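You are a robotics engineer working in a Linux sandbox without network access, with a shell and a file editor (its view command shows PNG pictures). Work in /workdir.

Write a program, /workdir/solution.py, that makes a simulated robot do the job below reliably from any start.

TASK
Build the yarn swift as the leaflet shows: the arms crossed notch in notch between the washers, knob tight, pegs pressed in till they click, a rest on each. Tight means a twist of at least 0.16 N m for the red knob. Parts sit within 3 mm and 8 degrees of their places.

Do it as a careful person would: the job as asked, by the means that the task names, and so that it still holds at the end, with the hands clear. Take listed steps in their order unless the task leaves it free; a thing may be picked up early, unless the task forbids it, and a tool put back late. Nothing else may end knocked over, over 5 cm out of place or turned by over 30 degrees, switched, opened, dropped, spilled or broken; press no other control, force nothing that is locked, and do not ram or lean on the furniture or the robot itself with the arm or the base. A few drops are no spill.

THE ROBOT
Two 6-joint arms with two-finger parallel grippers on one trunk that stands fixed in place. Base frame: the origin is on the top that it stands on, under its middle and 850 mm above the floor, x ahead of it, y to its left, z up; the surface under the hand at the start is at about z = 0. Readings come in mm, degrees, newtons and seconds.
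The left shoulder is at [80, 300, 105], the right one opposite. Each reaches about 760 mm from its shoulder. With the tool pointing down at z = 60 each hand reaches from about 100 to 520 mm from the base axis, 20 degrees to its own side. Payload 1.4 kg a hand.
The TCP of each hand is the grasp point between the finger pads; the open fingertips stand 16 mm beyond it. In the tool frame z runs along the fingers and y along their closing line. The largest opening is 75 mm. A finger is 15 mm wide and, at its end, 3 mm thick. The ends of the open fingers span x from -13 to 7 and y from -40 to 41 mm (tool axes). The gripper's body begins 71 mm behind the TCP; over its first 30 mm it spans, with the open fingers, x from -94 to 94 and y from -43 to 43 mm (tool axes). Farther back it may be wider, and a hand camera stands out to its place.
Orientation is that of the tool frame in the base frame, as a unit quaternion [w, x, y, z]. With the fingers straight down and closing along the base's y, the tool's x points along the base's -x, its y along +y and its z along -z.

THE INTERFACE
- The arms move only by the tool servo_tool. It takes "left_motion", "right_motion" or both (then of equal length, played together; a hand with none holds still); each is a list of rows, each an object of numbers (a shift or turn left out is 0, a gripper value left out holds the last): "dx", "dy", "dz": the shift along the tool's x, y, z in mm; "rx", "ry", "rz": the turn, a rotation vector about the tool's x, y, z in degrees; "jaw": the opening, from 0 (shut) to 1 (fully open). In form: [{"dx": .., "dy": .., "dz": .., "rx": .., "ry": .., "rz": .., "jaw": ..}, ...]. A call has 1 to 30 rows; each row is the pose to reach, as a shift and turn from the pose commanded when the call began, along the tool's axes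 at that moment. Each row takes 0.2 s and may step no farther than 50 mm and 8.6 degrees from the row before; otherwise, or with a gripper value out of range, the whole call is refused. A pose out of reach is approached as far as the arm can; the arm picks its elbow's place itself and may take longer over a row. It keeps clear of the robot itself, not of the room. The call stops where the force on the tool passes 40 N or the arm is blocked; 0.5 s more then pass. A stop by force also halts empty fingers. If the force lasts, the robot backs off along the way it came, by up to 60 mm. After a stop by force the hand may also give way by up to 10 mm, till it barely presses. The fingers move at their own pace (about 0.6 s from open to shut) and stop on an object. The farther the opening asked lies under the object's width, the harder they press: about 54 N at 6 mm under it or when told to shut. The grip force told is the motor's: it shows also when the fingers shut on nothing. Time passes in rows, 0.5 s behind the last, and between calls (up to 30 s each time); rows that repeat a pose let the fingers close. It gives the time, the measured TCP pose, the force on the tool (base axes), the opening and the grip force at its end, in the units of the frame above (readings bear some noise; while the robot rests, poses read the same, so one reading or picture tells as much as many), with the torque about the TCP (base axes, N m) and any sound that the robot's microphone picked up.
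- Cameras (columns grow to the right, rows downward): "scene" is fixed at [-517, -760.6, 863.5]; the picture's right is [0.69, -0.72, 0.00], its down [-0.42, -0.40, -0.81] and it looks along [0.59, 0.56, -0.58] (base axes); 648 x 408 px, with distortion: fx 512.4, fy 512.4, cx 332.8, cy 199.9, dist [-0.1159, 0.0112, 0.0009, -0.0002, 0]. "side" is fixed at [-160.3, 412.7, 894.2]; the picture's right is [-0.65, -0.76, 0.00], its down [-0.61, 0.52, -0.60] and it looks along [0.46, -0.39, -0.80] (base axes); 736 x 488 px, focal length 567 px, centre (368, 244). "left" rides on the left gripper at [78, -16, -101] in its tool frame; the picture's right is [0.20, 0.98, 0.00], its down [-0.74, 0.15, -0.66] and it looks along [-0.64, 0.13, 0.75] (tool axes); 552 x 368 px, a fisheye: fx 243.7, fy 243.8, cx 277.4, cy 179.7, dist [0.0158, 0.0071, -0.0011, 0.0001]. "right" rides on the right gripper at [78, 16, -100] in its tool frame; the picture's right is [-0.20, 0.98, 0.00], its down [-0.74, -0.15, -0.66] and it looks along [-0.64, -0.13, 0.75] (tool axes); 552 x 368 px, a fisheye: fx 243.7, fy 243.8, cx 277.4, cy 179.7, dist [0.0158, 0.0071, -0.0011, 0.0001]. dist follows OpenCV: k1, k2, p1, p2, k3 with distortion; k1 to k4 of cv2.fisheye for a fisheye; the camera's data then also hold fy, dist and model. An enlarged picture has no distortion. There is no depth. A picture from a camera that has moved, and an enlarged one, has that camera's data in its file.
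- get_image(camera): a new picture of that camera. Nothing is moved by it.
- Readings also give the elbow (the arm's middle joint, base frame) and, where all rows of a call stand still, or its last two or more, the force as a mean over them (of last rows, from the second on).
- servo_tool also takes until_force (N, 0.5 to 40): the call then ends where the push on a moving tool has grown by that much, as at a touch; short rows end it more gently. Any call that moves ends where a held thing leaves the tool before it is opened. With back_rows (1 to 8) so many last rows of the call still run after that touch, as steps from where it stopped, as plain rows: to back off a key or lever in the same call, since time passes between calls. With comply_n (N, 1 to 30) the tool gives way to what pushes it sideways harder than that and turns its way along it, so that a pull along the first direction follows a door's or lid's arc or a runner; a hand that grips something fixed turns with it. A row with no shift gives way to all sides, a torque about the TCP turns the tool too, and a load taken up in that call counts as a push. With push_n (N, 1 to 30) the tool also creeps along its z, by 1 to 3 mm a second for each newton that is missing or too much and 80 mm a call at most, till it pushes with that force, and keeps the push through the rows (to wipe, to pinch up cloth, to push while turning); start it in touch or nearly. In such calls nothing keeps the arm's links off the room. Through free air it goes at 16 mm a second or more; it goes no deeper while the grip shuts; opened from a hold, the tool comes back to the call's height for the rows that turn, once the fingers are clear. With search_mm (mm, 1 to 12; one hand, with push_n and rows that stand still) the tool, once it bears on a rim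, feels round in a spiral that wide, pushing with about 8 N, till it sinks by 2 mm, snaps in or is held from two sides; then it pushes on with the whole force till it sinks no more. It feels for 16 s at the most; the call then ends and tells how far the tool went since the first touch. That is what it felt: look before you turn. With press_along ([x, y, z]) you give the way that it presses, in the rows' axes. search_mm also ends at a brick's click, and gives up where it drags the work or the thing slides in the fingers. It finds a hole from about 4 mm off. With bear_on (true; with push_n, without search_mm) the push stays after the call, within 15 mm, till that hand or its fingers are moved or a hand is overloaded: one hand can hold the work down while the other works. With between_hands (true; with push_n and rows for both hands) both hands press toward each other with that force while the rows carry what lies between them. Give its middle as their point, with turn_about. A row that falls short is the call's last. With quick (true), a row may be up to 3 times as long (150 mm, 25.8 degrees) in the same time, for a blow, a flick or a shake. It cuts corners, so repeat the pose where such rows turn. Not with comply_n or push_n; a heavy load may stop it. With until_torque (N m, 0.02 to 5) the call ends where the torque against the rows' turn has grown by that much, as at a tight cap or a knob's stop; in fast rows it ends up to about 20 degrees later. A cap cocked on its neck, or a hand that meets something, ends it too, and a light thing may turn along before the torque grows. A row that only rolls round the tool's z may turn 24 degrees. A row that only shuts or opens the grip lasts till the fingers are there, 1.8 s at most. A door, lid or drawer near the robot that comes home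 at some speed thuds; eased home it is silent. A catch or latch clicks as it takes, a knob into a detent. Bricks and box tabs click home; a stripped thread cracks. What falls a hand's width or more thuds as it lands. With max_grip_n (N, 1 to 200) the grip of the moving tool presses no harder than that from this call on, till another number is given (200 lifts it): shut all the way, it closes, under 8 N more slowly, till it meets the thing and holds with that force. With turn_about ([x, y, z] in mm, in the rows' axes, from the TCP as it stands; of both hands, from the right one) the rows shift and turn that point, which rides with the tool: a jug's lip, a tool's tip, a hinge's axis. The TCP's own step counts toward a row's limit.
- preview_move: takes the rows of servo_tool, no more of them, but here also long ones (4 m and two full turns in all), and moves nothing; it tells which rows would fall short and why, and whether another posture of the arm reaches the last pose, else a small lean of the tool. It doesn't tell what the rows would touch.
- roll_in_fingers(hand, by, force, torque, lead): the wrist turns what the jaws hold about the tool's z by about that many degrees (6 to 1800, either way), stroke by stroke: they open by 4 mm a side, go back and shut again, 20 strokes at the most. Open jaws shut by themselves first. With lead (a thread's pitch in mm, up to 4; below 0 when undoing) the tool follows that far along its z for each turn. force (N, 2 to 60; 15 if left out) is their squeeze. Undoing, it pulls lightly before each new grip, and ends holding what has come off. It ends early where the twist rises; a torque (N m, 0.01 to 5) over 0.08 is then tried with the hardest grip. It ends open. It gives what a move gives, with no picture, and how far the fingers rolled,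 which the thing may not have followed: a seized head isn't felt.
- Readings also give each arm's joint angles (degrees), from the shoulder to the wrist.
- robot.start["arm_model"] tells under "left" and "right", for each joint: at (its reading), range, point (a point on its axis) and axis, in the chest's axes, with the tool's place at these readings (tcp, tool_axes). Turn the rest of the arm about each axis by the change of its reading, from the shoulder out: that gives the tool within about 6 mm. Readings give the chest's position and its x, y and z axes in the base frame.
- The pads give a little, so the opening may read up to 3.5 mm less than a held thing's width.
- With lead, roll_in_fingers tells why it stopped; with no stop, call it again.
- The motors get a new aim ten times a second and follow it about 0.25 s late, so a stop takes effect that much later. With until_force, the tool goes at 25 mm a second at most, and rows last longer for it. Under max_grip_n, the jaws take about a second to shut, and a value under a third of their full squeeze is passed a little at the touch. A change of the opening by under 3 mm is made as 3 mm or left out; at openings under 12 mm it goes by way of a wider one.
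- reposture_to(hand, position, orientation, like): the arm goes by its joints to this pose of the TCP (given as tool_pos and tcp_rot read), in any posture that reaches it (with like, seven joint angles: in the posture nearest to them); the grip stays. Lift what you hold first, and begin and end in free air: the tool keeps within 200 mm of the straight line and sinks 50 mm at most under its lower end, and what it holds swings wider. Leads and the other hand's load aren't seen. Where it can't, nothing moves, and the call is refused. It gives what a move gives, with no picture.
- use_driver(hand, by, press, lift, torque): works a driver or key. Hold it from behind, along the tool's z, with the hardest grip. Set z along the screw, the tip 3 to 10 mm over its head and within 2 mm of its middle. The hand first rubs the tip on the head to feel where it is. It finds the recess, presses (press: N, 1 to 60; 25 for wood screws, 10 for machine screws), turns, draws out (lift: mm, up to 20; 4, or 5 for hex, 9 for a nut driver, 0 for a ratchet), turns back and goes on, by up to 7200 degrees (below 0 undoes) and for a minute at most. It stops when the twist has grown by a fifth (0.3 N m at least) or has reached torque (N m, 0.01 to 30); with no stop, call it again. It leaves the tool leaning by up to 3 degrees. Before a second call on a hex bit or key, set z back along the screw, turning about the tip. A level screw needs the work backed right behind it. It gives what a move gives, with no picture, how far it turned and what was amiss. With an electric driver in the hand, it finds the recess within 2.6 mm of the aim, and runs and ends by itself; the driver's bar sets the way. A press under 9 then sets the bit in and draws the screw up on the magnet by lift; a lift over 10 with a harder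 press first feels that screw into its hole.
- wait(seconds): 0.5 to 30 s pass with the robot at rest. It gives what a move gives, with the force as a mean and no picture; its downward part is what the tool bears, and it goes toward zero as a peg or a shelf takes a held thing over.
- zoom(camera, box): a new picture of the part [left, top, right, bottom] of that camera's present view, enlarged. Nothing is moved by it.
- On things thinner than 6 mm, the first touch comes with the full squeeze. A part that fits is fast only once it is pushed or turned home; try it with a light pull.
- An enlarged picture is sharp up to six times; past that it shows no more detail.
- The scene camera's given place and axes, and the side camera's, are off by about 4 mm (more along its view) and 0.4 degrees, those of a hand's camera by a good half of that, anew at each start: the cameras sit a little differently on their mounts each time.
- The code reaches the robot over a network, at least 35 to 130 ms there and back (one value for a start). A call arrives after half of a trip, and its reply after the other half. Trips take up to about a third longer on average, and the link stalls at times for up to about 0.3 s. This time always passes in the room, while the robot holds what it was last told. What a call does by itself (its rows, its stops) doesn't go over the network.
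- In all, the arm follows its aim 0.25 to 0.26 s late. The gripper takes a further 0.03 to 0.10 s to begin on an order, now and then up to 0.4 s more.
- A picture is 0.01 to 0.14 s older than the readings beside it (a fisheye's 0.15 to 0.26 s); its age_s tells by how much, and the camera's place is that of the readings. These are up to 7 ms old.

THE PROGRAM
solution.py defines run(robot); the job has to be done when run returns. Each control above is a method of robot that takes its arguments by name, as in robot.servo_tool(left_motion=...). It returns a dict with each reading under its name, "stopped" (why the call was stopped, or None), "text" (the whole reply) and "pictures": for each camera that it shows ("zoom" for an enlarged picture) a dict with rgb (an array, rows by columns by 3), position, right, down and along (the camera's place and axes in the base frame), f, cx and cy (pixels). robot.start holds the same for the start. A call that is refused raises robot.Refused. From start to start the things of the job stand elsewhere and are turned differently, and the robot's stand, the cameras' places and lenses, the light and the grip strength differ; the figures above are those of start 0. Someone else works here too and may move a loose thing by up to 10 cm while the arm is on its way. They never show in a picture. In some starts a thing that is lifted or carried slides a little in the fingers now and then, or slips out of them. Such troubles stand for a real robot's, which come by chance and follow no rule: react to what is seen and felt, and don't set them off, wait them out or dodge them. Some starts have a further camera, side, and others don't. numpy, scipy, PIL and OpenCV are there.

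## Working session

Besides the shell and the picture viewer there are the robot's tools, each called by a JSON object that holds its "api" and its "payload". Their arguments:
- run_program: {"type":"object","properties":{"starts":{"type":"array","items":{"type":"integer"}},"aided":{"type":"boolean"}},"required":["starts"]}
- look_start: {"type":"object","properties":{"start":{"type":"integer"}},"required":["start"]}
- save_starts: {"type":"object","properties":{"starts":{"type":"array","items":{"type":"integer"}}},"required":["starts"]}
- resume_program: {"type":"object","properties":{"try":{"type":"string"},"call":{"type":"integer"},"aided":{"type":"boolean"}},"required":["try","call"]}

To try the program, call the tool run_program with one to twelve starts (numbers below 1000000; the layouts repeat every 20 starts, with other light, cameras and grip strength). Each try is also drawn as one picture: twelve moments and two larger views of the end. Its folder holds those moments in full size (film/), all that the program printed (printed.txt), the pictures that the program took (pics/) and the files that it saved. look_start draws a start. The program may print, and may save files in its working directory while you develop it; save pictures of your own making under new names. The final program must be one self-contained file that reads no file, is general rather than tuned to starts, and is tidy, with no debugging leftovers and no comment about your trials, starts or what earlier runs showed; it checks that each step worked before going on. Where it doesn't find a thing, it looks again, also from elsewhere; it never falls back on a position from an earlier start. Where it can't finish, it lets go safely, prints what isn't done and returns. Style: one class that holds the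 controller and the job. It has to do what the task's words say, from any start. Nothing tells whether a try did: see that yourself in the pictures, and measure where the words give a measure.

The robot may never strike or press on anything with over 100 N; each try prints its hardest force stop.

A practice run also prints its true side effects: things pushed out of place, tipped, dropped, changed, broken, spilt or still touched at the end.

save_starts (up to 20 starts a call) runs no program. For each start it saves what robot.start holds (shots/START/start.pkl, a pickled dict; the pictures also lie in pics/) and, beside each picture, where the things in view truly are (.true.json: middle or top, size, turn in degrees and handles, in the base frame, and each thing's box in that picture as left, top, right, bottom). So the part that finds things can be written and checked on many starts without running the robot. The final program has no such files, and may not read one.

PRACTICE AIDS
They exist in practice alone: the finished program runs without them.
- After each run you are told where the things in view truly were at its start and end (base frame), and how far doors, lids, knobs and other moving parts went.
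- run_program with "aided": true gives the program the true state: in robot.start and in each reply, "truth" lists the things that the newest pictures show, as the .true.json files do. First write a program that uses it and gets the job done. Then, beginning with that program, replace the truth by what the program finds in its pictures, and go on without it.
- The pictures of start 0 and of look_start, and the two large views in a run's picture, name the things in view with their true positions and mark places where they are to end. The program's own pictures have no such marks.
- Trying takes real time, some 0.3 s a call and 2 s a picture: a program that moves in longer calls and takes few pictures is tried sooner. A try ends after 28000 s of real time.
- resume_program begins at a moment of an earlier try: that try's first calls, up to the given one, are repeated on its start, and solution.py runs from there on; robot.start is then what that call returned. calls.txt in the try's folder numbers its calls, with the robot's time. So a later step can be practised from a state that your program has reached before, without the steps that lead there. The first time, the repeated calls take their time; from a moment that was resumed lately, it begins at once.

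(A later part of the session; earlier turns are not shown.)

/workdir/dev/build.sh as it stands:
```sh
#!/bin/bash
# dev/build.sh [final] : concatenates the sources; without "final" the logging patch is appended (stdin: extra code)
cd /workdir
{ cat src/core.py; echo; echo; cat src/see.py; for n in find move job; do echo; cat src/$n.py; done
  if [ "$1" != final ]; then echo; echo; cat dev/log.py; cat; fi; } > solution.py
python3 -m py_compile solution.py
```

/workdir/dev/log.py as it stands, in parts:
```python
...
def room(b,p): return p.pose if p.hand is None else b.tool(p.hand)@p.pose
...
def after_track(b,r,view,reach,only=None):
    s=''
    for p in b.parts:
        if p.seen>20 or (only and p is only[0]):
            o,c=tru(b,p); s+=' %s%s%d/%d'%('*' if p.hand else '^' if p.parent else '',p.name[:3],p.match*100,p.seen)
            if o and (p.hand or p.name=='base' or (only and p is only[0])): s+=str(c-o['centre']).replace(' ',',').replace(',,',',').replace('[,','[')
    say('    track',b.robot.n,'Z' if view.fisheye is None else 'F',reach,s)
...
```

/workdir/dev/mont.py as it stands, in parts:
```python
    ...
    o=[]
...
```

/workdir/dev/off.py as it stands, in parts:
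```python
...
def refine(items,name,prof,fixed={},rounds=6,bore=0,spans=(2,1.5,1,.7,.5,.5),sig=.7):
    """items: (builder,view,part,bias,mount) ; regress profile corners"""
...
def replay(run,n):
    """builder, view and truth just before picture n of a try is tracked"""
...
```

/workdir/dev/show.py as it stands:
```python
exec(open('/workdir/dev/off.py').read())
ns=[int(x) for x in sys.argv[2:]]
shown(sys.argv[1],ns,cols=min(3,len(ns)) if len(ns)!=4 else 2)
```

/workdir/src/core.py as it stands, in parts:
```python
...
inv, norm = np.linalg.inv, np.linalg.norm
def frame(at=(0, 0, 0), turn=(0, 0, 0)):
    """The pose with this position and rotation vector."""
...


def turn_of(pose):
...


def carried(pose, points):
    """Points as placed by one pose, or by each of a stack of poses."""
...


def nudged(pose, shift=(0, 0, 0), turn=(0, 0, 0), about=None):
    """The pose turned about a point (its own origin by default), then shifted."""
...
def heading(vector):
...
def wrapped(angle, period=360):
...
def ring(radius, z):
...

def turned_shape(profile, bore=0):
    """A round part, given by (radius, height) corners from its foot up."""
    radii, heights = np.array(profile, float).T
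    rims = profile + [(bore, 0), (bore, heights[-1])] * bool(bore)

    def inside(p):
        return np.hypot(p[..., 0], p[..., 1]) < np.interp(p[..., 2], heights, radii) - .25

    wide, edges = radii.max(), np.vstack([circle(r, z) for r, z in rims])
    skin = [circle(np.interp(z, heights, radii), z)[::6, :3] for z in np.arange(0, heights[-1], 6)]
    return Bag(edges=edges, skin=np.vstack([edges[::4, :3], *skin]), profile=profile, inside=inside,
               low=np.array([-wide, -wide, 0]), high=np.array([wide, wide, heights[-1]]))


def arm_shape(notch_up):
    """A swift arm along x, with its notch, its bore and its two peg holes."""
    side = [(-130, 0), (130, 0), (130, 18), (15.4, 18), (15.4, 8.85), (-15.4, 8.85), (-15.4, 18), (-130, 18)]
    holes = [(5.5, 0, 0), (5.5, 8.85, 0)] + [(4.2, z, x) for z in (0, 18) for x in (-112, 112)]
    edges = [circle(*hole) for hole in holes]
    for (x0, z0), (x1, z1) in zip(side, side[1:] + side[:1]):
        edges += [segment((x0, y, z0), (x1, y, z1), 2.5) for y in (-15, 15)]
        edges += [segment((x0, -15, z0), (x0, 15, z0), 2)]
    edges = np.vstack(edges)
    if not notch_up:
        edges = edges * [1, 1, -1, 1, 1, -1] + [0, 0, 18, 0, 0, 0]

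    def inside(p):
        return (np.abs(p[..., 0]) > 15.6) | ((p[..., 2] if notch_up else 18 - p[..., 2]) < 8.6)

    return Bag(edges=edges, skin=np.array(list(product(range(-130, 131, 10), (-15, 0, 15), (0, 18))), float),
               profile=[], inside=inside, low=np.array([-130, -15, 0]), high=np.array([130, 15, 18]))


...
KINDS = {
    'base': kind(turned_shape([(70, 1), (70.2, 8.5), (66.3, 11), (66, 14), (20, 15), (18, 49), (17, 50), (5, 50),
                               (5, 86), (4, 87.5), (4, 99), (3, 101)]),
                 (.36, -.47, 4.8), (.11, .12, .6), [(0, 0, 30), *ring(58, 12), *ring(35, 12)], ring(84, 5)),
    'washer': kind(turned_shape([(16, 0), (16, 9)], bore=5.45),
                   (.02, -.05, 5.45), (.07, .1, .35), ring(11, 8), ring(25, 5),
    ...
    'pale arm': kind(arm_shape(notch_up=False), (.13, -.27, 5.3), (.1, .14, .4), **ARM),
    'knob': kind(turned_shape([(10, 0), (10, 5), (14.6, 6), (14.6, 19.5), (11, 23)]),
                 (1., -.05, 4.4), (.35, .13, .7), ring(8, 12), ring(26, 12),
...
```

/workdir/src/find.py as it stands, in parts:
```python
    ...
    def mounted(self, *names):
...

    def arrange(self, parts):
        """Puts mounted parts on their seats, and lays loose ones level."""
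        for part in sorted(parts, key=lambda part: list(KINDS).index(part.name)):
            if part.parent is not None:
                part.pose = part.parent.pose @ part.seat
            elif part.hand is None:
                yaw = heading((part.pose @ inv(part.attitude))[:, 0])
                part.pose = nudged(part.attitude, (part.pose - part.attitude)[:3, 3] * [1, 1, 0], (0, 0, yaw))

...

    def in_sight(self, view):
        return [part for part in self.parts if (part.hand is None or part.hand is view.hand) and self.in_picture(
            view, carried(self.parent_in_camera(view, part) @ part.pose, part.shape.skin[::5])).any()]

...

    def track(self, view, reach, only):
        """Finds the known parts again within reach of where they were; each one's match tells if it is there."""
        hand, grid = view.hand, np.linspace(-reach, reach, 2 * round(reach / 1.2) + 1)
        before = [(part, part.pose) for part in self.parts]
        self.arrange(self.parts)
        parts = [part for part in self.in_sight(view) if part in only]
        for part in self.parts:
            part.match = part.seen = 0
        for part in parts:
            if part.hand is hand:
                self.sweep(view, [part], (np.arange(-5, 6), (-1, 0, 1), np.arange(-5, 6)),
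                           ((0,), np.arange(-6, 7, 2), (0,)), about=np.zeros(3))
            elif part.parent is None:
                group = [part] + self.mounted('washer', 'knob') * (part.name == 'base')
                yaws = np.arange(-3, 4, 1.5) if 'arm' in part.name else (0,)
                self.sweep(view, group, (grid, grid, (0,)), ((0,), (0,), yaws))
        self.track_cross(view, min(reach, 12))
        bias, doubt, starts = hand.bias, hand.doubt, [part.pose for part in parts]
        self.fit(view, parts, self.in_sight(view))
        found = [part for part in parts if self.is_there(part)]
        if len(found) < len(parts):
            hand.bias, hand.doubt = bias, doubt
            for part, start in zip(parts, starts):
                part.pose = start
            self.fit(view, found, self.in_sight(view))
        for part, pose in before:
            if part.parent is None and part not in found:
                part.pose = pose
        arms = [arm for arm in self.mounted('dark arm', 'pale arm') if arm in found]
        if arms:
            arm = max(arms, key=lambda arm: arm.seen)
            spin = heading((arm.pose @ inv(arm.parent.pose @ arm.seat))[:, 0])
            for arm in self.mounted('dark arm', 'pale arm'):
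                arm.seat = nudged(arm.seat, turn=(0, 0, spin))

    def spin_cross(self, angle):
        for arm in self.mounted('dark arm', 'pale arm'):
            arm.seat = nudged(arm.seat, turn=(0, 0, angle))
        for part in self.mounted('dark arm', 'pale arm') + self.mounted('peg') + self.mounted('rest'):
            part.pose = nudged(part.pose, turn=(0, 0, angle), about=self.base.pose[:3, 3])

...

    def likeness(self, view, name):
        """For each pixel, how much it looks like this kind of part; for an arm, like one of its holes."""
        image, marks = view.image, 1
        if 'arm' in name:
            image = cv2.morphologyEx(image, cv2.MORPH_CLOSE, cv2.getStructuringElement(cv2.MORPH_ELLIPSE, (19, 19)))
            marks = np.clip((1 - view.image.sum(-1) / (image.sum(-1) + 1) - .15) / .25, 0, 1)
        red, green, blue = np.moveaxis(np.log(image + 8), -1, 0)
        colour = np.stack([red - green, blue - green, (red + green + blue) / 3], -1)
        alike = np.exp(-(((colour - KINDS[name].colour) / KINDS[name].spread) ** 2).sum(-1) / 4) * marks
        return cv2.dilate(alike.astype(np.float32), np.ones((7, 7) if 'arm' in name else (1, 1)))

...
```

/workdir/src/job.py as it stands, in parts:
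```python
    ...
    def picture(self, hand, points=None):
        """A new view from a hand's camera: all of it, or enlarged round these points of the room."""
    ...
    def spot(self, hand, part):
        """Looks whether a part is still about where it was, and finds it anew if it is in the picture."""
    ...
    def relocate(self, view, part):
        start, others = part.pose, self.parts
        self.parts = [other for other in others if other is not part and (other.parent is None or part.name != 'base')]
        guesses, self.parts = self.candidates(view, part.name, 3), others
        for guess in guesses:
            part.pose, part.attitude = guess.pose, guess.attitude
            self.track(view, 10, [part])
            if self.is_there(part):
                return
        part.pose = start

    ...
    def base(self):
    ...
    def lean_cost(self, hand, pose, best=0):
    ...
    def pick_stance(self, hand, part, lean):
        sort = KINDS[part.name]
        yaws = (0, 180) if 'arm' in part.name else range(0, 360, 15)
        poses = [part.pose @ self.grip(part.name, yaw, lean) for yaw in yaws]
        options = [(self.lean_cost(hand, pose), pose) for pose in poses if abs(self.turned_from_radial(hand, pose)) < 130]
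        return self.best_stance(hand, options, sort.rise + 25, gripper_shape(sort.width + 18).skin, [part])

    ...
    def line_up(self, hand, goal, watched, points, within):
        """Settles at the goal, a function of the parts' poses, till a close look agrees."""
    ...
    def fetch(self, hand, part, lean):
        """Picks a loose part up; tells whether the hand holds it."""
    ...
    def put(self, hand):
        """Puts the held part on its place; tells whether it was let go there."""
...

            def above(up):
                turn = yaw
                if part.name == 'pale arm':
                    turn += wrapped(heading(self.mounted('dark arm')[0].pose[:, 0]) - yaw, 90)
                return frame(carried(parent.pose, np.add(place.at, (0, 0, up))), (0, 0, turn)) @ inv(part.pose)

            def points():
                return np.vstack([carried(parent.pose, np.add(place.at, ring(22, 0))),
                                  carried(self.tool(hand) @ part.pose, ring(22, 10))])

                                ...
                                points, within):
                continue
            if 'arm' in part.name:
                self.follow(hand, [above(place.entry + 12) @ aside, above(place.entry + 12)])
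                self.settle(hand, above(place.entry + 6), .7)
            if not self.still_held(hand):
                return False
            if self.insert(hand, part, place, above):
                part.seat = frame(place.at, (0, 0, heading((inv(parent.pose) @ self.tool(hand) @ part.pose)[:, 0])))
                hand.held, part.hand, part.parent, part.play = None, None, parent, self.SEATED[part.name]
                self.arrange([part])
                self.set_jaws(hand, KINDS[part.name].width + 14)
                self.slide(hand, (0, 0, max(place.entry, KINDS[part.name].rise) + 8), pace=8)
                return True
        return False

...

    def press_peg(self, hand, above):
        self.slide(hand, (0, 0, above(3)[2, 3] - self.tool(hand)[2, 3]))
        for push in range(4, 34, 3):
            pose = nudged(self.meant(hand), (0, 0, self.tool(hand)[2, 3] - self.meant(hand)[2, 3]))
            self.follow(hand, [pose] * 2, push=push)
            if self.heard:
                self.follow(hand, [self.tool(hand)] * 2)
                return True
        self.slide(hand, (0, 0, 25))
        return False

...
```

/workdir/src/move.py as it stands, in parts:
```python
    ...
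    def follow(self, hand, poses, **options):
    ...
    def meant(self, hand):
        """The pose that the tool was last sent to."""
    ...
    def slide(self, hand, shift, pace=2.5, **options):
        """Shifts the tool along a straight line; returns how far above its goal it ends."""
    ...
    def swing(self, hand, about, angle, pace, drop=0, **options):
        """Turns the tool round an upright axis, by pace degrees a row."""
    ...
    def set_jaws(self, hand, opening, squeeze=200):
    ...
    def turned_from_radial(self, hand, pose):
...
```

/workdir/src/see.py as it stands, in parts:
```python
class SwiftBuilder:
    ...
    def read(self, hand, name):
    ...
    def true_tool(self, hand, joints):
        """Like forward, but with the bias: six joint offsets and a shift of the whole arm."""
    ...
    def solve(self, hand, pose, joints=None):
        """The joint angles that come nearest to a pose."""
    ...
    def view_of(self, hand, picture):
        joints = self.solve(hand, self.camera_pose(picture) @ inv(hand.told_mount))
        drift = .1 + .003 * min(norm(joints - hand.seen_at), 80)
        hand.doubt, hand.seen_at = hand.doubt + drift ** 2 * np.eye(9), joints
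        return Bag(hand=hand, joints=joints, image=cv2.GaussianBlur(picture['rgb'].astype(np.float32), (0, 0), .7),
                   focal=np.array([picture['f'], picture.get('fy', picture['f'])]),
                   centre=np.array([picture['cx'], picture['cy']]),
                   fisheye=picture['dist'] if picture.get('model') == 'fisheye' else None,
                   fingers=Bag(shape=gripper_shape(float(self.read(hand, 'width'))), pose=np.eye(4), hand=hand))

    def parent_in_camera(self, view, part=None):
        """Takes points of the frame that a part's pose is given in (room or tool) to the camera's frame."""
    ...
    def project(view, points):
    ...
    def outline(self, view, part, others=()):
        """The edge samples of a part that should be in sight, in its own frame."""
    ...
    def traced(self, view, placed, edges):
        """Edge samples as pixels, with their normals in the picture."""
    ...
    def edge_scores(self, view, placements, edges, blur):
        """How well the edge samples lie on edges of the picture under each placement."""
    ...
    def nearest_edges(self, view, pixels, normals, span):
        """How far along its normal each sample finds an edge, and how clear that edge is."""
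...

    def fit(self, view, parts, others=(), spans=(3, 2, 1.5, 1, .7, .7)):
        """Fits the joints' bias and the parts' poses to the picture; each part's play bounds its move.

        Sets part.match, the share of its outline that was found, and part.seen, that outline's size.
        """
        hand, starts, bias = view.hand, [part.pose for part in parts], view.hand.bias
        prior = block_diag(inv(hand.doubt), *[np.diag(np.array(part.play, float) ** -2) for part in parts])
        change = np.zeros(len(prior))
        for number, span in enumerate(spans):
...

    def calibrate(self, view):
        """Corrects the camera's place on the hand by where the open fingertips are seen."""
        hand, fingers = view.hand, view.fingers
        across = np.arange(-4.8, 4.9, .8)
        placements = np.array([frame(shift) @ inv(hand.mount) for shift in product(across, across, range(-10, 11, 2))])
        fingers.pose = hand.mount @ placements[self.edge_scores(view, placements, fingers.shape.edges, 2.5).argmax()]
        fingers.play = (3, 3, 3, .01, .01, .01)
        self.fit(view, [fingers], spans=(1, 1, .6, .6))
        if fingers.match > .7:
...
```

```bash
cd /workdir; for s in 0 1; do sed -n '/STEP 1/,$p' runs/023_start$s/log.txt | grep -v "^    slide.*\[ *0. *0. *[0-9]\|jaws\|line_up\|spot\|fetch" | cut -c1-150 | head -$((s==0?75:0)); done; sed -n '/STEP 2/,/STEP 3/p' runs/023_start1/log.txt | tail -18 | cut -c1-170
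```

```text
STEP 1 dark arm call 36 t 65.7
  plan dark arm 3.3 left [322.3 284.8   7.9] 25
   travel 37 left [322.  256.   73.9] yaw -91 lean 25 True err [-1.9  2.7  1. ]
    track 38 F 10  pal88/239 dar97/321[-3.6,3.6,-0.8] kno68/194
    settle 40 off 0.5 trim [-0.1 -0.  -0.4  0.3 -0.4 -0.1]
    track 41 Z 4  dar89/347[-1.6,2.5,-0.2]
    settle 44 off 1.0 trim [ 0.1 -0.  -0.4  0.2 -0.   0.2]
    track 45 Z 4  dar92/344[-1.4,2.5,-0.1]
   travel 50 left [307.8 -52.2 136.1] yaw -105 lean 25 True err [-0.8 -0.5  0. ]
    track 51 F 10  *dar88/244[-1.5,-1.7,-0.9] ^was93/135 bas74/288[-2.8,-4.,,0.2]
    settle 53 off 1.2 trim [-0.  -1.3  0.3 -0.5 -0.   0.3]
    track 54 Z 4  *dar93/166[-0.6,0.5,0.6] ^was94/122 bas92/288[-0.8,-0.6,0.4]
    settle 57 off 0.5 trim [-0.  -0.8 -0.6  0.1  0.1  0.4]
    slide 58 [  0.    0.  -16.3] short 1.4 lat [ 0.1 -0.5] F [ 2.3 -6.   2.4] T [0.12 0.   0.04] w 29.4 53.9
   insert 59 True 
   put 61 True 
    track 62 F 10  ^dar94/302 bas79/322[-1.2,-0.2,0.6]
STEP 2 pale arm call 62 t 120.5
  plan pale arm 4.2 left [389.5 289.8   8.4] 25
   travel 63 left [389.1 261.1  74.5] yaw -91 lean 25 True err [ 3.4 -0.   4.7]
    track 64 F 10  pal93/277[-0.9,-0.3,-0.3]
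    settle 67 off 0.6 trim [-0.  -0.1 -0.1 -0.1 -0.1  0.3]
    track 68 Z 4  pal91/299[-0.8,-0.2,0.,]
   travel 73 left [320.3   3.5 127.1] yaw -15 lean 25 True err [-1.8  0.8  0.1]
    track 74 F 10  *pal88/199[-1.7,-2.7,1.4] ^dar97/385 ^was100/32 bas86/213[2.5,-4.7,-0.,]
    settle 76 off 0.5 trim [ 0.2 -0.7 -0.4 -0.2  0.2  0.1]
    track 77 Z 4  *pal89/121[1.7,-1.7,1.8] ^dar94/148 ^was100/32 bas71/202[4.3,-3.8,0.1]
    settle 81 off 0.5 trim [ 0.1 -0.9 -0.3 -0.3  0.3  0.2]
    slide 83 [  0.4  -0.3 -21.7] short 18.2 lat [-1.4  0.9] F [-0.7 -2.  11.7] T [0.19 0.32 0.02] w 29.4 54.4
   insert 83 True 
   put 85 True 
    track 86 F 10  ^pal64/252 ^dar94/375 bas79/128[1.2,-1.7,0.6]
STEP 3 washer call 86 t 172.8
  plan washer 0.3 left [253.9 373.6   8.1] 25
   travel 87 left [250.7 370.4  66.1] yaw 45 lean 25 True err [1.8 1.7 3.3]
    track 88 F 10  was98/160[0.8,1.5,-0.4]
    settle 91 off 0.6 trim [ 0.1 -0.3 -0.2 -0.2  0.3  0.3]
    track 92 Z 4  was100/160[0.5,0.7,-0.3]
   travel 97 left [283.4 -18.1 134.1] yaw -53 lean 25 True err [0.1 0.  3.7]
    track 98 F 10  ^pal72/224 ^dar93/400 *was99/124[0.,-4.4,-1.5] bas69/222[-1.7,-4.9,0.5]
    settle 99 off 0.6 trim [ 0.1 -0.3 -0.2 -0.2  0.3  0.3]
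    track 100 Z 4  ^pal31/118 ^dar72/91 *was98/125[2.1,-3.2,0.1] bas61/73[3.5,-6.,,0.5]
    settle 105 off 1.0 trim [ 0.1 -0.5 -0.1 -0.3  0.2  0. ]
    track 106 Z 4  ^pal56/134 ^dar32/83 *was100/124[2.4,-3.7,-2.,] bas63/68[3.4,-6.1,0.4]
    slide 107 [  0.    0.  -13.6] short 7.2 lat [ 0.7 -0. ] F [ 1.7 -3.7  5.6] T [0.1  0.01 0.06] w 31.0 27.0
   insert 108 False 
   travel 109 left [287.1 -24.7 134.2] yaw -52 lean 26 True err [-0.7 -0.   2.6]
    track 110 F 10  ^pal70/249 ^dar97/373 *was98/124[2.1,-4.6,-2.6] bas76/211[-0.5,-4.1,0.3]
    settle 111 off 0.8 trim [ 0.1 -0.5 -0.1 -0.3  0.2  0. ]
    track 112 Z 4  ^pal28/130 ^dar76/91 *was100/125[1.6,-3.8,0.1] bas57/75[2.3,-5.5,0.5]
    settle 115 off 0.4 trim [-0.  -0.5 -0.  -0.3  0.   0.1]
    track 116 Z 4  ^pal11/165 ^dar45/88 *was98/124[2.6,-3.5,0.3] bas67/73[5.,-6.8,0.5]
    settle 117 off 0.6 trim [-0.  -0.5 -0.  -0.3  0.   0.1]
    track 118 Z 4  ^pal10/156 ^dar77/89 *was99/124[3.9,-5.1,1.8] bas70/72[6.5,-8.,,0.5]
    slide 119 [  0.    0.  -16.3] short 10.1 lat [-0.7  1.2] F [ 0.5 -2.3  6.9] T [0.11 0.07 0.07] w 31.0 26.3
   insert 120 False 
   travel 121 left [290.4 -25.9 134.3] yaw -52 lean 26 True err [1.3 0.7 5.9]
    track 122 F 10  ^pal41/230 ^dar94/385 *was98/124[3.9,-5.,-1.1] bas73/215[2.5,-5.5,0.7]
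    settle 123 off 0.5 trim [-0.  -0.5 -0.  -0.3  0.   0.1]
    track 124 Z 4  ^pal17/151 ^dar68/89 *was99/125[3.9,-6.,,1.9] bas65/72[7.8,-10.1,,0.5]
    settle 125 off 0.5 trim [-0.  -0.5 -0.  -0.3  0.   0.1]
    track 126 Z 4  ^pal14/157 ^dar48/87 *was100/124[5.2,-5.7,2.1] bas67/79[9.3,-9.9,0.4]
    slide 127 [  0.    0.  -16.7] short 11.6 lat [ 0.3 -1. ] F [ 0.3 -2.9  7.1] T [0.16 0.09 0.05] w 31.0 26.1
   insert 128 False 
   travel 129 left [293.  -27.8 134.2] yaw -52 lean 26 True err [ 0.7 -0.6  5.2]
    track 130 F 10  ^pal45/228 ^dar94/380 *was100/124[6.,-6.5,-0.3] bas75/212[5.5,-6.2,0.5]
    settle 131 off 0.5 trim [-0.  -0.5 -0.  -0.3  0.   0.1]
    track 132 Z 4  ^pal17/145 ^dar66/90 *was100/125[6.6,-6.3,1.8] bas69/72[10.9,-12.2,,0.5]
    settle 133 off 0.7 trim [-0.  -0.5 -0.  -0.3  0.   0.1]
    track 134 Z 4  ^pal17/147 ^dar69/84 *was100/124[6.8,-6.9,2.4] bas76/78[10.7,-12.5,,0.5]
    slide 135 [  0.   0. -16.] short 11.1 lat [ 1.2 -0.4] F [ 1.6 -3.3  7.1] T [0.13 0.05 0.01] w 31.0 26.3
   insert 136 False 
   travel 137 left [294.4 -30.  134.4] yaw -52 lean 26 True err [ 2.4 -0.8  6.2]
    track 138 F 10  ^pal46/227 ^dar95/382 *was99/123[8.3,-9.,,0.7] bas76/206[8.7,-9.5,0.2]
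    settle 139 off 0.8 trim [-0.  -0.5 -0.  -0.3  0.   0.1]
    slide 72 [ 0.  0. 22.] short -4.0 lat [-2.   0.1] F [-0.1 -1.8 -3.9] T [ 0.02 -0.04  0.08] w 29.4 52.9
   fetch 72 True 
   travel 73 left [324.1  -4.2 127.4] yaw -16 lean 25 True err [0.4 2.3 0.2]
    track 74 F 10  *pal96/199[-0.2,-6.1,-0.1] ^dar95/370 bas73/159[0.5,-5.6,0.4]
   spot 74 True 
    settle 76 off 1.0 trim [-0.1 -0.7 -0.3 -0.2  0.1 -0.1]
    track 77 Z 4  *pal95/121[1.3,-4.7,2.,] ^dar98/151 ^was100/40 bas79/208[1.7,-4.1,0.7]
   line_up 77 True 
    settle 81 off 0.4 trim [-0.2 -0.7 -0.6 -0.2  0.1 -0. ]
    slide 82 [  0.    0.  -16.5] short -2.4 lat [0.2 0.3] F [ 2.  -4.8  1.2] T [0.06 0.02 0.07] w 29.4 52.8
    slide 83 [ -0.2   0.  -22. ] short 9.2 lat [-0.6 -0.4] F [ 0.4 -4.4  7.8] T [0.32 0.33 0.07] w 29.4 53.4
   insert 83 True 
    jaws 84 (44,) F [ 0.3 -1.3  2.2] T [0.06 0.04 0.02] w 44.6 0.0
    slide 85 [ 0.  0. 41.] short 1.9 lat [ 1.2 -1.1] F [-0.4  0.6 -3.9] T [-0.05 -0.04  0.02] w 44.6 0.0
   put 85 True 
    track 86 F 10  ^pal62/258 ^dar93/422 bas74/158[2.9,-3.5,0.6]
   spot 86 True 
STEP 3 washer call 86 t 167.0
```

```bash
cd /workdir; for s in 1 2; do sed -n '/STEP 4/,$p' runs/023_start$s/log.txt | grep -v "^    slide.*\[ *0. *0. *[0-9]\|jaws\|line_up\|spot\|fetch" | cut -c1-130 | head -$((s==1?34:9)); done; python3 - <<'E'
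import pickle
for s in (1,2):
    d=pickle.load(open(f'/workdir/runs/023_start{s}/log.pkl','rb')); print([v['n'] for v in d['views'] if v['n']>d['saved'][4][0]][:12])
E
```

```text
STEP 4 knob call 110 t 213.4
  plan knob 0.0 right [236.6 194.1   8. ] 25
   travel 111 left [230. 300. 168.] yaw -0 lean 0 True err [0.6 2.4 0.5]
   travel 112 right [236.  191.7  78. ] yaw 76 lean 25 True err [-2.  -1.3  4.1]
    track 113 F 10  ^dar40/75 kno36/191[1.6,-0.9,-0.5]
    track 113 F 45  kno65/191[-6.8,7.1,-0.4]
    track 113 F 6  ^dar42/35 kno64/190[-6.8,6.,-0.4]
    settle 118 off 2.3 trim [-0.2 -0.8 -0.  -0.5  0.2  0. ]
    track 119 Z 4  kno52/190[-5.,,1.6,-0.5]
    settle 122 off 0.6 trim [-0.1 -1.2  0.1 -0.5  0.2  0.2]
    track 123 Z 4  kno53/189[-4.5,0.7,-0.6]
    slide 124 [  0.    0.  -25.9] short 1.0 lat [-0.8 -0.9] F [0.3 2.3 1.2] T [-0.08 -0.01 -0.05] w 46.9 0.1
   travel 128 right [286.3 -27.7 136. ] yaw 53 lean 25 True err [-2.6 -3.9  6.7]
    track 129 F 10  ^pal86/359 ^dar80/243 ^was69/108 *kno62/143[-4.5,1.4,-1.5] bas50/203[-3.5,-0.7,-0.2]
    settle 131 off 0.5 trim [-0.2 -0.8  0.2 -0.6  0.   0.1]
    track 132 Z 4  ^pal41/41 ^dar86/44 ^was94/137 *kno52/141[-5.3,1.5,-3.,] bas75/16[-3.5,-0.7,-0.2]
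   travel 133 right [280.4 -22.1 137.4] yaw 52 lean 22 True err [ 0.3 -1.7  5. ]
    track 134 F 10  ^pal87/328 ^dar48/262 ^was88/127 *kno60/140[-3.4,1.7,-5.9] bas38/176[-3.5,-0.7,-0.2]
    track 134 F 45  bas33/173[-3.5,-0.7,-0.2]
    track 134 F 6  ^pal87/331 ^dar47/263 ^was85/131 *kno60/139[-2.3,2.1,-6.5] bas40/187[-3.5,-0.7,-0.2]
   travel 135 right [279.4 -22.8 138.4] yaw 52 lean 22 True err [-0.6 -2.1  2.3]
    track 136 F 10  ^pal87/330 ^dar43/265 ^was86/129 *kno63/140[-3.7,2.2,-7.2] bas33/184[-3.5,-0.7,-0.2]
    track 136 F 45  bas33/174[-3.5,-0.7,-0.2]
    track 136 F 6  ^pal86/331 ^dar45/269 ^was85/130 *kno63/141[-3.7,1.9,-7.2] bas33/185[-3.5,-0.7,-0.2]
   travel 137 right [279.7 -22.8 138.3] yaw 53 lean 23 True err [-0.8 -1.7  1. ]
    track 138 F 10  ^pal89/336 ^dar50/243 ^was88/147 *kno60/141[-3.8,1.9,-6.7] bas44/206[-3.5,-0.7,-0.2]
    track 138 F 45  bas50/203[-6.1,-5.6,0.4]
    track 138 F 6  ^pal88/330 ^dar49/249 ^was85/135 *kno59/140[-3.6,2.,-7.1] bas50/200[-6.4,-6.1,0.4]
    settle 140 off 0.6 trim [-0.1 -0.4 -0.2 -0.4  0.1  0.2]
    track 141 Z 4  ^pal93/47 ^dar56/39 ^was95/107 *kno51/137[-4.9,-0.5,-4.9] bas40/54[-6.4,-6.1,0.4]
   travel 142 right [277.9 -27.8 138. ] yaw 53 lean 22 True err [0.9 2.4 2.4]
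    track 143 F 10  ^pal92/332 ^dar45/257 ^was85/146 *kno59/140[-4.7,1.1,-7.4] bas35/197[-6.4,-6.1,0.4]
    track 143 F 45  bas40/188[-6.4,-6.1,0.4]
    track 143 F 6  ^pal91/331 ^dar52/240 ^was85/148 *kno58/139[-4.9,1.,-7.2] bas38/183[-6.4,-6.1,0.4]
STEP 4 knob call 118 t 233.4
  plan knob 0.0 right [234.1 196.3   8.1] 25
   travel 119 left [230. 300. 168.] yaw -0 lean 0 True err [0.1 1.2 1. ]
   travel 120 right [233.4 194.   78. ] yaw 74 lean 25 True err [-2.4  2.4  1.8]
    track 121 F 10  ^dar38/39 kno66/190[-6.3,6.1,-0.4]
      ! 122 servo_tool None None ['row 1 (row 1: the arm would meet the other arm; short by 18.0 mm and 3.0 degrees)']
      ! 123 servo_tool None None ['row 1 (row 1: the arm would meet the other arm; short by 19.0 mm and 6.0 degrees)']
      ! 124 servo_tool None None ['row 1 (row 1: the arm would meet the other arm; short by 20.0 mm and 5.0 degrees)']
      ! 125 servo_tool None None ['row 1 (row 1: the arm would meet the other arm; short by 19.0 mm and 5.0 degrees)']
[113, 119, 123, 129, 132, 134, 136, 138, 141, 143, 145, 147]
[121, 127, 129, 135, 137, 143, 145, 151, 153, 159, 161, 167]
```

```bash
cd /workdir; export OMP_NUM_THREADS=1; python3 dev/show.py 023_start1 123 132 129
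```

```text
(no output)
```

View /tmp/v/m.png

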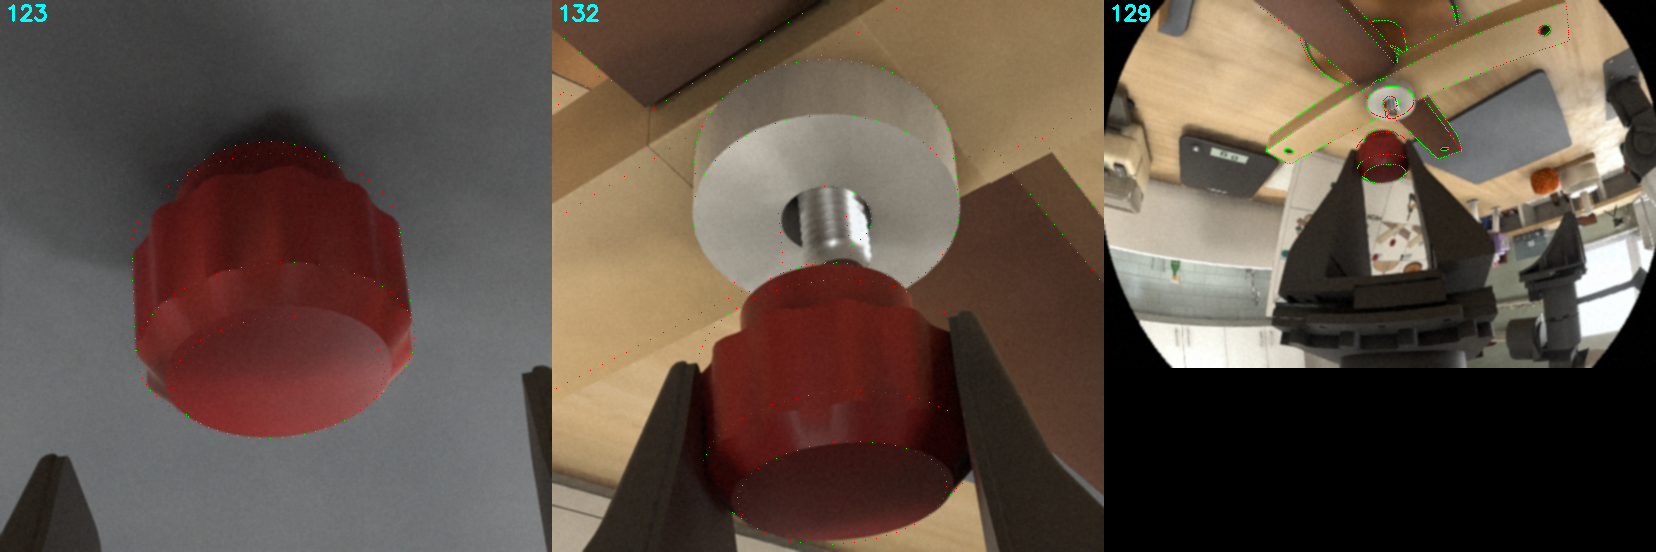

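```bash
cd /workdir; export OMP_NUM_THREADS=1; cat > /tmp/v/k.py <<'E'
exec(open('/workdir/dev/off.py').read())
items=[]
for st in range(4):
    d=pickle.load(open(f'runs/023_start{st}/log.pkl','rb')); ns=[v['n'] for v in d['views'] if v['n']>d['saved'][4][0]][:6]
    for n in ns:
        b,v,T=replay(f'023_start{st}',n); k=[p for p in b.parts if p.name=='knob']
        if v.fisheye is None and k and k[0].hand is None:
            b.track(v,4,k); k[0].play=(5,5,.05,.1,.1,.1); items.append((b,v,k[0],v.hand.bias,v.hand.mount))
print(len(items),[o for o in T if 'knob' in o['name']])
refine(items,'knob',[(10,0),(10,5),(14.2,6),(14.2,19.5),(11,23)],fixed={(0,1):0})
E
python3 /tmp/v/k.py
```

```text
12 [{'name': 'red knob', 'centre': [235.0, 195.0, 20.0], 'size': [30.0, 30.0, 23.0], 'yaw': -90.0, 'tilt': 0, 'foot_top_z': [8.0, 31.0]}]
knob [(9.9, 0.0), (10.0, 5.0), (14.44, 7.75), (14.5, 19.38), (11.81, 22.53)] ['225/1.00/0.08', '-', '450/0.99/0.23', '647/0.82/0.16', '708/0.92/0.06'] match 0.71
```

```bash
cd /workdir; cat > dev/ed.py <<'E'
def sub(f,a,b):
    f=f'/workdir/src/{f}.py' if '/' not in f else f; s=open(f).read(); assert s.count(a)>=1,(f,a); open(f,'w').write(s.replace(a,b))
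def between(f,a,b,new):
    f=f'/workdir/src/{f}.py' if '/' not in f else f; s=open(f).read(); i=s.index(a); j=s.index(b,i) if b else len(s); open(f,'w').write(s[:i]+new+s[j:])
E
python3 - <<'E'
import sys; sys.path.insert(0,'dev'); from ed import *
sub('core',"turned_shape([(10, 0), (10, 5), (14.6, 6), (14.6, 19.5), (11, 23)])","turned_shape([(10, 0), (10, 7), (14.4, 7.8), (14.4, 19.6), (11.85, 22.8)], slack=.55)")
sub('core',"def turned_shape(profile, bore=0):","def turned_shape(profile, bore=0, slack=.15):")
sub('core','''corners from its foot up."""''','''corners from its foot up; its edges lie within slack of that."""''')
sub('core',"profile=profile, inside=inside,","profile=profile, inside=inside, slack=slack,")
sub('core',"profile=[], inside=inside,","profile=[], inside=inside, slack=.15,")
between('see',"    def fit(self, view","    def calibrate",'''    def lineage(self, part):
        return [part] + (self.lineage(part.parent) if part.parent else [])

    def family(self, part):
        """A part and all that is mounted on it, parents first."""
        return [part] + [kin for child in self.parts if child.parent is part for kin in self.family(child)]

    def fit(self, view, watched, others=(), spans=(3, 2, 1.5, 1, .7, .7)):
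        """Fits the joints' bias and the parts' poses to the picture; each part's play bounds its move.

        Sets part.match, the share of its outline that was found, and part.seen, that outline's size.
        """
        roots = {id(root): root for root in (self.lineage(part)[-1] for part in watched)}
        parts = [part for root in roots.values() for part in self.family(root)]
        hand, starts, bias = view.hand, [part.pose for part in parts], view.hand.bias
        prior = block_diag(inv(hand.doubt), *[np.diag(np.array(part.play, float) ** -2) for part in parts])
        change, columns = np.zeros(len(prior)), {id(part): slice(6 * i + 9, 6 * i + 15) for i, part in enumerate(parts)}
        for part in parts:
            if part.parent:
                seat = part.parent.pose @ part.seat
                change[columns[id(part)]] = *(part.pose - seat)[:3, 3], *turn_of(part.pose @ inv(seat))
        for number, span in enumerate(spans):
            if number % 3 == 0:
                outlines = [self.outline(view, part, {id(other): other for other in [*watched, *others]}.values())
                            for part in watched]
            tool, rates = self.true_tool(hand, view.joints)
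            rows, misses, weights, scales = [np.zeros((0, len(prior)))], [[]], [[]], [[]]
            for part, edges in zip(watched, outlines):
                part.seen, part.match = len(edges), 0
                if not len(edges):
                    continue
                parent, points = self.parent_in_camera(view, part), carried(part.pose, edges[:, :3])
                pixels, normals = self.traced(view, parent @ part.pose, edges)
                pull = np.stack([((self.project(view, carried(parent, points + .1 * axis)) - pixels) * normals).sum(1)
                                 for axis in np.eye(3)], 1) / .1
                per_mm = np.median(norm(pull, axis=1))
                miss, clear = self.nearest_edges(view, pixels, normals, max(1.5, span * per_mm))
                part.match = np.mean((clear > .2) & (np.abs(miss) < .7 + part.shape.slack * per_mm))
                row = np.zeros((len(edges), len(prior)))
                for kin in self.lineage(part):
                    row[:, columns[id(kin)]] = np.c_[pull, np.radians(np.cross(points - kin.pose[:3, 3], pull))]
                if part.hand is not hand:
                    row[:, :9] = -np.c_[pull, np.radians(np.cross(points - tool[:3, 3], pull))] @ rates
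                rows.append(row)
                misses.append(miss)
                weights.append(clear / (.6 + (.1 + part.shape.slack) * per_mm) ** 2)
                scales.append(np.full(len(edges), max(.4, max(span / 3, part.shape.slack) * per_mm)))
            rows, misses, weights, scales = (np.concatenate(x) for x in (rows, misses, weights, scales))
            step = np.zeros(len(prior))
            for _ in range(6):
                trust = weights / (1 + ((misses - rows @ step) / scales) ** 2)
                knowledge = prior + rows.T * trust @ rows
                step = np.linalg.solve(knowledge, rows.T * trust @ misses - prior @ change)
            change += step
            hand.bias = bias + change[:9]
            for part, start, move in zip(parts, starts, change[9:].reshape(-1, 6)):
                part.pose = nudged(part.parent.pose @ part.seat if part.parent else start, move[:3], move[3:])
        hand.doubt = inv(knowledge)[:9, :9]

''')
sub('see',"pose=np.eye(4), hand=hand))","pose=np.eye(4), hand=hand,\n                               parent=None))")
between('find',"    def arrange(self","    def in_sight",'''    def place(self, part, pose):
        """Gives a part a new pose; what is mounted on it goes along."""
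        move = pose @ inv(part.pose)
        for kin in self.family(part):
            kin.pose = move @ kin.pose

    def spin_cross(self, angle):
        self.place(self.base, nudged(self.base.pose, turn=(0, 0, angle)))

    def level(self, part):
        yaw = heading((part.pose @ inv(part.attitude))[:, 0])
        self.place(part, nudged(part.attitude, (part.pose - part.attitude)[:3, 3] * [1, 1, 0], (0, 0, yaw)))

    def sweep(self, view, part, signs, shifts=((0,), (0,), (0,)), turns=((0,), (0,), (0,)), about=None):
        """Gives a part that move, out of a grid, which lays the outlines of these signs best on the picture."""
        outlines = [(sign.pose, self.outline(view, sign, self.in_sight(view))) for sign in signs]
        edges = np.vstack([np.c_[carried(pose, e[:, :3]), e[:, 3:] @ pose[:3, :3].T] for pose, e in outlines])
        if len(edges) < 20:
            return
        parent = self.parent_in_camera(view, part)
        moves = np.array([nudged(np.eye(4), move[:3], move[3:], part.pose[:3, 3] if about is None else about)
                          for move in product(*shifts, *turns)])
        blur = max(1.3, .8 * view.focal[0] / np.median(norm(carried(parent, edges[:, :3]), axis=1)))
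        travel = norm(carried(moves, edges[::10, :3]) - edges[::10, :3], axis=-1).mean(1)
        best = np.argmax(self.edge_scores(view, parent @ moves, edges, blur) - .003 * travel)
        self.place(part, moves[best] @ part.pose)

''')
between('find',"    def track(self","    def likeness",'''    def track(self, view, reach, only):
        """Finds these parts again within reach of where they were; each one's match tells if it is there."""
        hand, grid = view.hand, np.linspace(-reach, reach, 2 * round(reach / 1.2) + 1)
        before = {part.number: part.pose for part in self.parts}
        parts = [part for part in self.in_sight(view) if part in only]
        for part in self.parts:
            part.match = part.seen = 0
        for part in parts:
            if part.hand is hand:
                self.sweep(view, part, [part], (np.arange(-5, 6), (-1, 0, 1), np.arange(-5, 6)),
                           ((0,), np.arange(-6, 7, 2), (0,)), about=np.zeros(3))
            elif part.parent is None:
                self.level(part)
                signs = [kin for kin in self.family(part) if kin is part or reach < 5 or kin.name in ('washer', 'knob')]
                yaws = np.arange(-3, 4, 1.5) if 'arm' in part.name else (0,)
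                self.sweep(view, part, signs, (grid, grid, (0,)), ((0,), (0,), yaws))
        self.track_cross(view, [part for part in parts if part.parent], min(reach, 12))
        bias, doubt, starts = hand.bias, hand.doubt, [part.pose for part in self.parts]
        self.fit(view, parts, self.in_sight(view))
        found = [part for part in parts if self.matches(part)]
        if len(found) < len(parts):
            hand.bias, hand.doubt = bias, doubt
            for part, start in zip(self.parts, starts):
                part.pose = start
            self.fit(view, found, self.in_sight(view))
        for part in self.parts:
            if not self.is_there(self.lineage(part)[-1]):
                part.pose = before[part.number]

    def track_cross(self, view, parts, reach):
        """Finds how the mounted arms have swung and dipped, and how the pegs lean."""
        arms, dips = [part for part in parts if 'arm' in part.name], np.arange(-4.5, 4.6, .5)
        if arms:
            self.sweep(view, self.base, arms, turns=((0,), (0,), np.arange(-reach - 2, reach + 2.1, .5)))
            self.sweep(view, self.mounted('dark arm')[0], arms, turns=(dips, dips, (-1, -.5, 0, .5, 1)))
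        for peg in parts:
            if peg.name == 'peg':
                self.sweep(view, peg, [peg], turns=(dips, dips, (0,)))

    @staticmethod
    def matches(part):
        return part.seen > 20 and part.match > .5

    def is_there(self, part):
        """Whether the last look showed the part where it is thought to be; the base may also show by its cross."""
        return self.matches(part) or part.name == 'base' and any(
            arm.seen > 100 and arm.match > .7 for arm in self.mounted('dark arm', 'pale arm'))

''')
sub('job',"""            part.pose, part.attitude = guess.pose, guess.attitude
""","""            self.place(part, guess.pose)
            part.attitude = guess.attitude
""")
sub('job',"""        part.pose = start

    @property""","""        self.place(part, start)

    @property""")
sub('job',"""        options = [(self.lean_cost(hand, pose), pose) for pose in poses if abs(self.turned_from_radial(hand, pose)) < 130]
""","""        stretch = (max(0, norm((part.pose[:3, 3] - hand.foot)[:2]) - 330) / 30) ** 2
        options = [(self.lean_cost(hand, pose) + stretch, pose)
                   for pose in poses if abs(self.turned_from_radial(hand, pose)) < 130]
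""")
between('job',"            def above(up):","            def points():",'''            def above(up):
                turn = yaw
                if part.name == 'pale arm':
                    turn += wrapped(heading(self.mounted('dark arm')[0].pose[:, 0]) - yaw, 90)
                at = carried(parent.pose, np.add(place.at, (0, 0, min(up, place.entry))))
                return frame(at + (0, 0, max(0, up - place.entry)), (0, 0, turn)) @ inv(part.pose)

''')
sub('job',"""                return np.vstack([carried(parent.pose, np.add(place.at, ring(22, 0))),
""","""                return np.vstack([carried(parent.pose, np.add(place.at, ring(32, 0))),
""")
between('job',"                part.seat = frame(place.at","    def press_peg",'''                self.let_go(hand, place)
                return True
        return False

    def let_go(self, hand, place):
        """Opens the fingers on a part that sits in its place, and rises clear."""
        part, parent, at = hand.held, place.parent, place.at
        yaw = heading((inv(parent.pose) @ self.tool(hand) @ part.pose)[:, 0])
        if part.name == 'pale arm':
            parent, at, yaw = self.mounted('dark arm')[0], (0, 0, 0), 90
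        hand.held, part.hand, part.parent, part.play = None, None, parent, self.SEATED[part.name]
        part.seat = frame(at, (0, 0, yaw))
        part.pose = parent.pose @ part.seat
        self.set_jaws(hand, KINDS[part.name].width + 14)
        self.slide(hand, (0, 0, max(place.entry, KINDS[part.name].rise) + 8), pace=8)

    SEATED = {'washer': (.5, .5, .4, 1, 1, 1), 'knob': (.5, .5, 1, 1.5, 1.5, 1), 'peg': (.4, .4, .5, 3, 3, 1),
              'rest': (.5, .5, .5, 2, 2, 1), 'dark arm': (.5, .5, .5, 2.5, 2.5, .5), 'pale arm': (.4, .4, .4, 1.5, 1.5, 1)}

    def lower(self, hand, pose, pace=2.5):
        """Slides straight up or down to the height of a pose; tells whether it got there."""
        return self.slide(hand, (0, 0, (pose - self.meant(hand))[2, 3]), pace) < 4.5

    def wiggle(self, hand):
        """Circles a little, bearing lightly on whatever holds the part up."""
        middle = nudged(self.meant(hand), (0, 0, (self.tool(hand) - self.meant(hand))[2, 3] - 7))
        angles = np.radians(np.arange(0, 721, 45))
        self.follow(hand, [nudged(middle, (3 * np.cos(angle), 3 * np.sin(angle), 0)) for angle in angles] + [middle])

    def square_up(self, hand, above):
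        """Turns the pale arm on the spindle till it lies square to the dark one."""
        for _ in range(4):
            self.track(self.picture(hand), 4, [hand.held, *self.family(self.base)])
            twist = turn_of(above(0) @ inv(self.tool(hand)))[2]
            if abs(twist) < .5:
                return
            self.swing(hand, self.base.pose[:3, 3], np.clip(twist, -8, 8), pace=.6)

    def insert(self, hand, part, place, above):
        """Lowers the held part from over its entry on to its seat; backs out if it does not go in."""
        if part.name == 'peg':
            return self.press_peg(hand, above)
        if self.lower(hand, above(max(place.entry - 10, -1.5))):
            if part.name == 'knob':
                return True
            for _ in range(5):
                if part.name == 'pale arm':
                    self.square_up(hand, above)
                seat = above(7 if part.name == 'rest' else -.5)
                if self.slide(hand, (seat - self.meant(hand))[:3, 3] * [part.name == 'rest', part.name == 'rest', 1]) < 4.5:
                    return True
                self.wiggle(hand)
                if self.lower(hand, seat):
                    return True
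                self.lower(hand, above(place.entry - 10))
        self.lower(hand, above(place.entry + 10), pace=5)
        return False

''')
sub('dev/log.py',"""if o and (p.hand or p.name=='base' or (only and p is only[0])): s+=str(c-o['centre']).replace(' ',',').replace(',,',',').replace('[,','[')""",
"""if o and (p.hand or p.name=='base' or (only and p is only[0])): s+='[%.1f,%.1f,%.1f]'%tuple(c-o['centre'])
            if o and 'arm' in p.name and (p.hand or p.parent): s+='y%.1f(%.0f)'%(wrapped(heading(room(b,p)[:,0]),180),wrapped(o['yaw'],180))""")
E
cat > dev/lg.sh <<'E'
#!/bin/bash
# dev/lg.sh run_start fromstep [tostep] : condensed log
sed -n "/^STEP $2 /,/^STEP ${3:-99} /p" /workdir/runs/$1/log.txt | grep -v "^    slide [0-9]* \[ *0. *0. *[0-9]\|jaws\|line_up.*True\|spot.*True\|fetch.*True\|put.*True" | sed 's/  */ /g' | cut -c1-${W:-170}
E
chmod +x dev/lg.sh; echo "STOP[0]=7" | dev/build.sh
```

```text
(no output)
```

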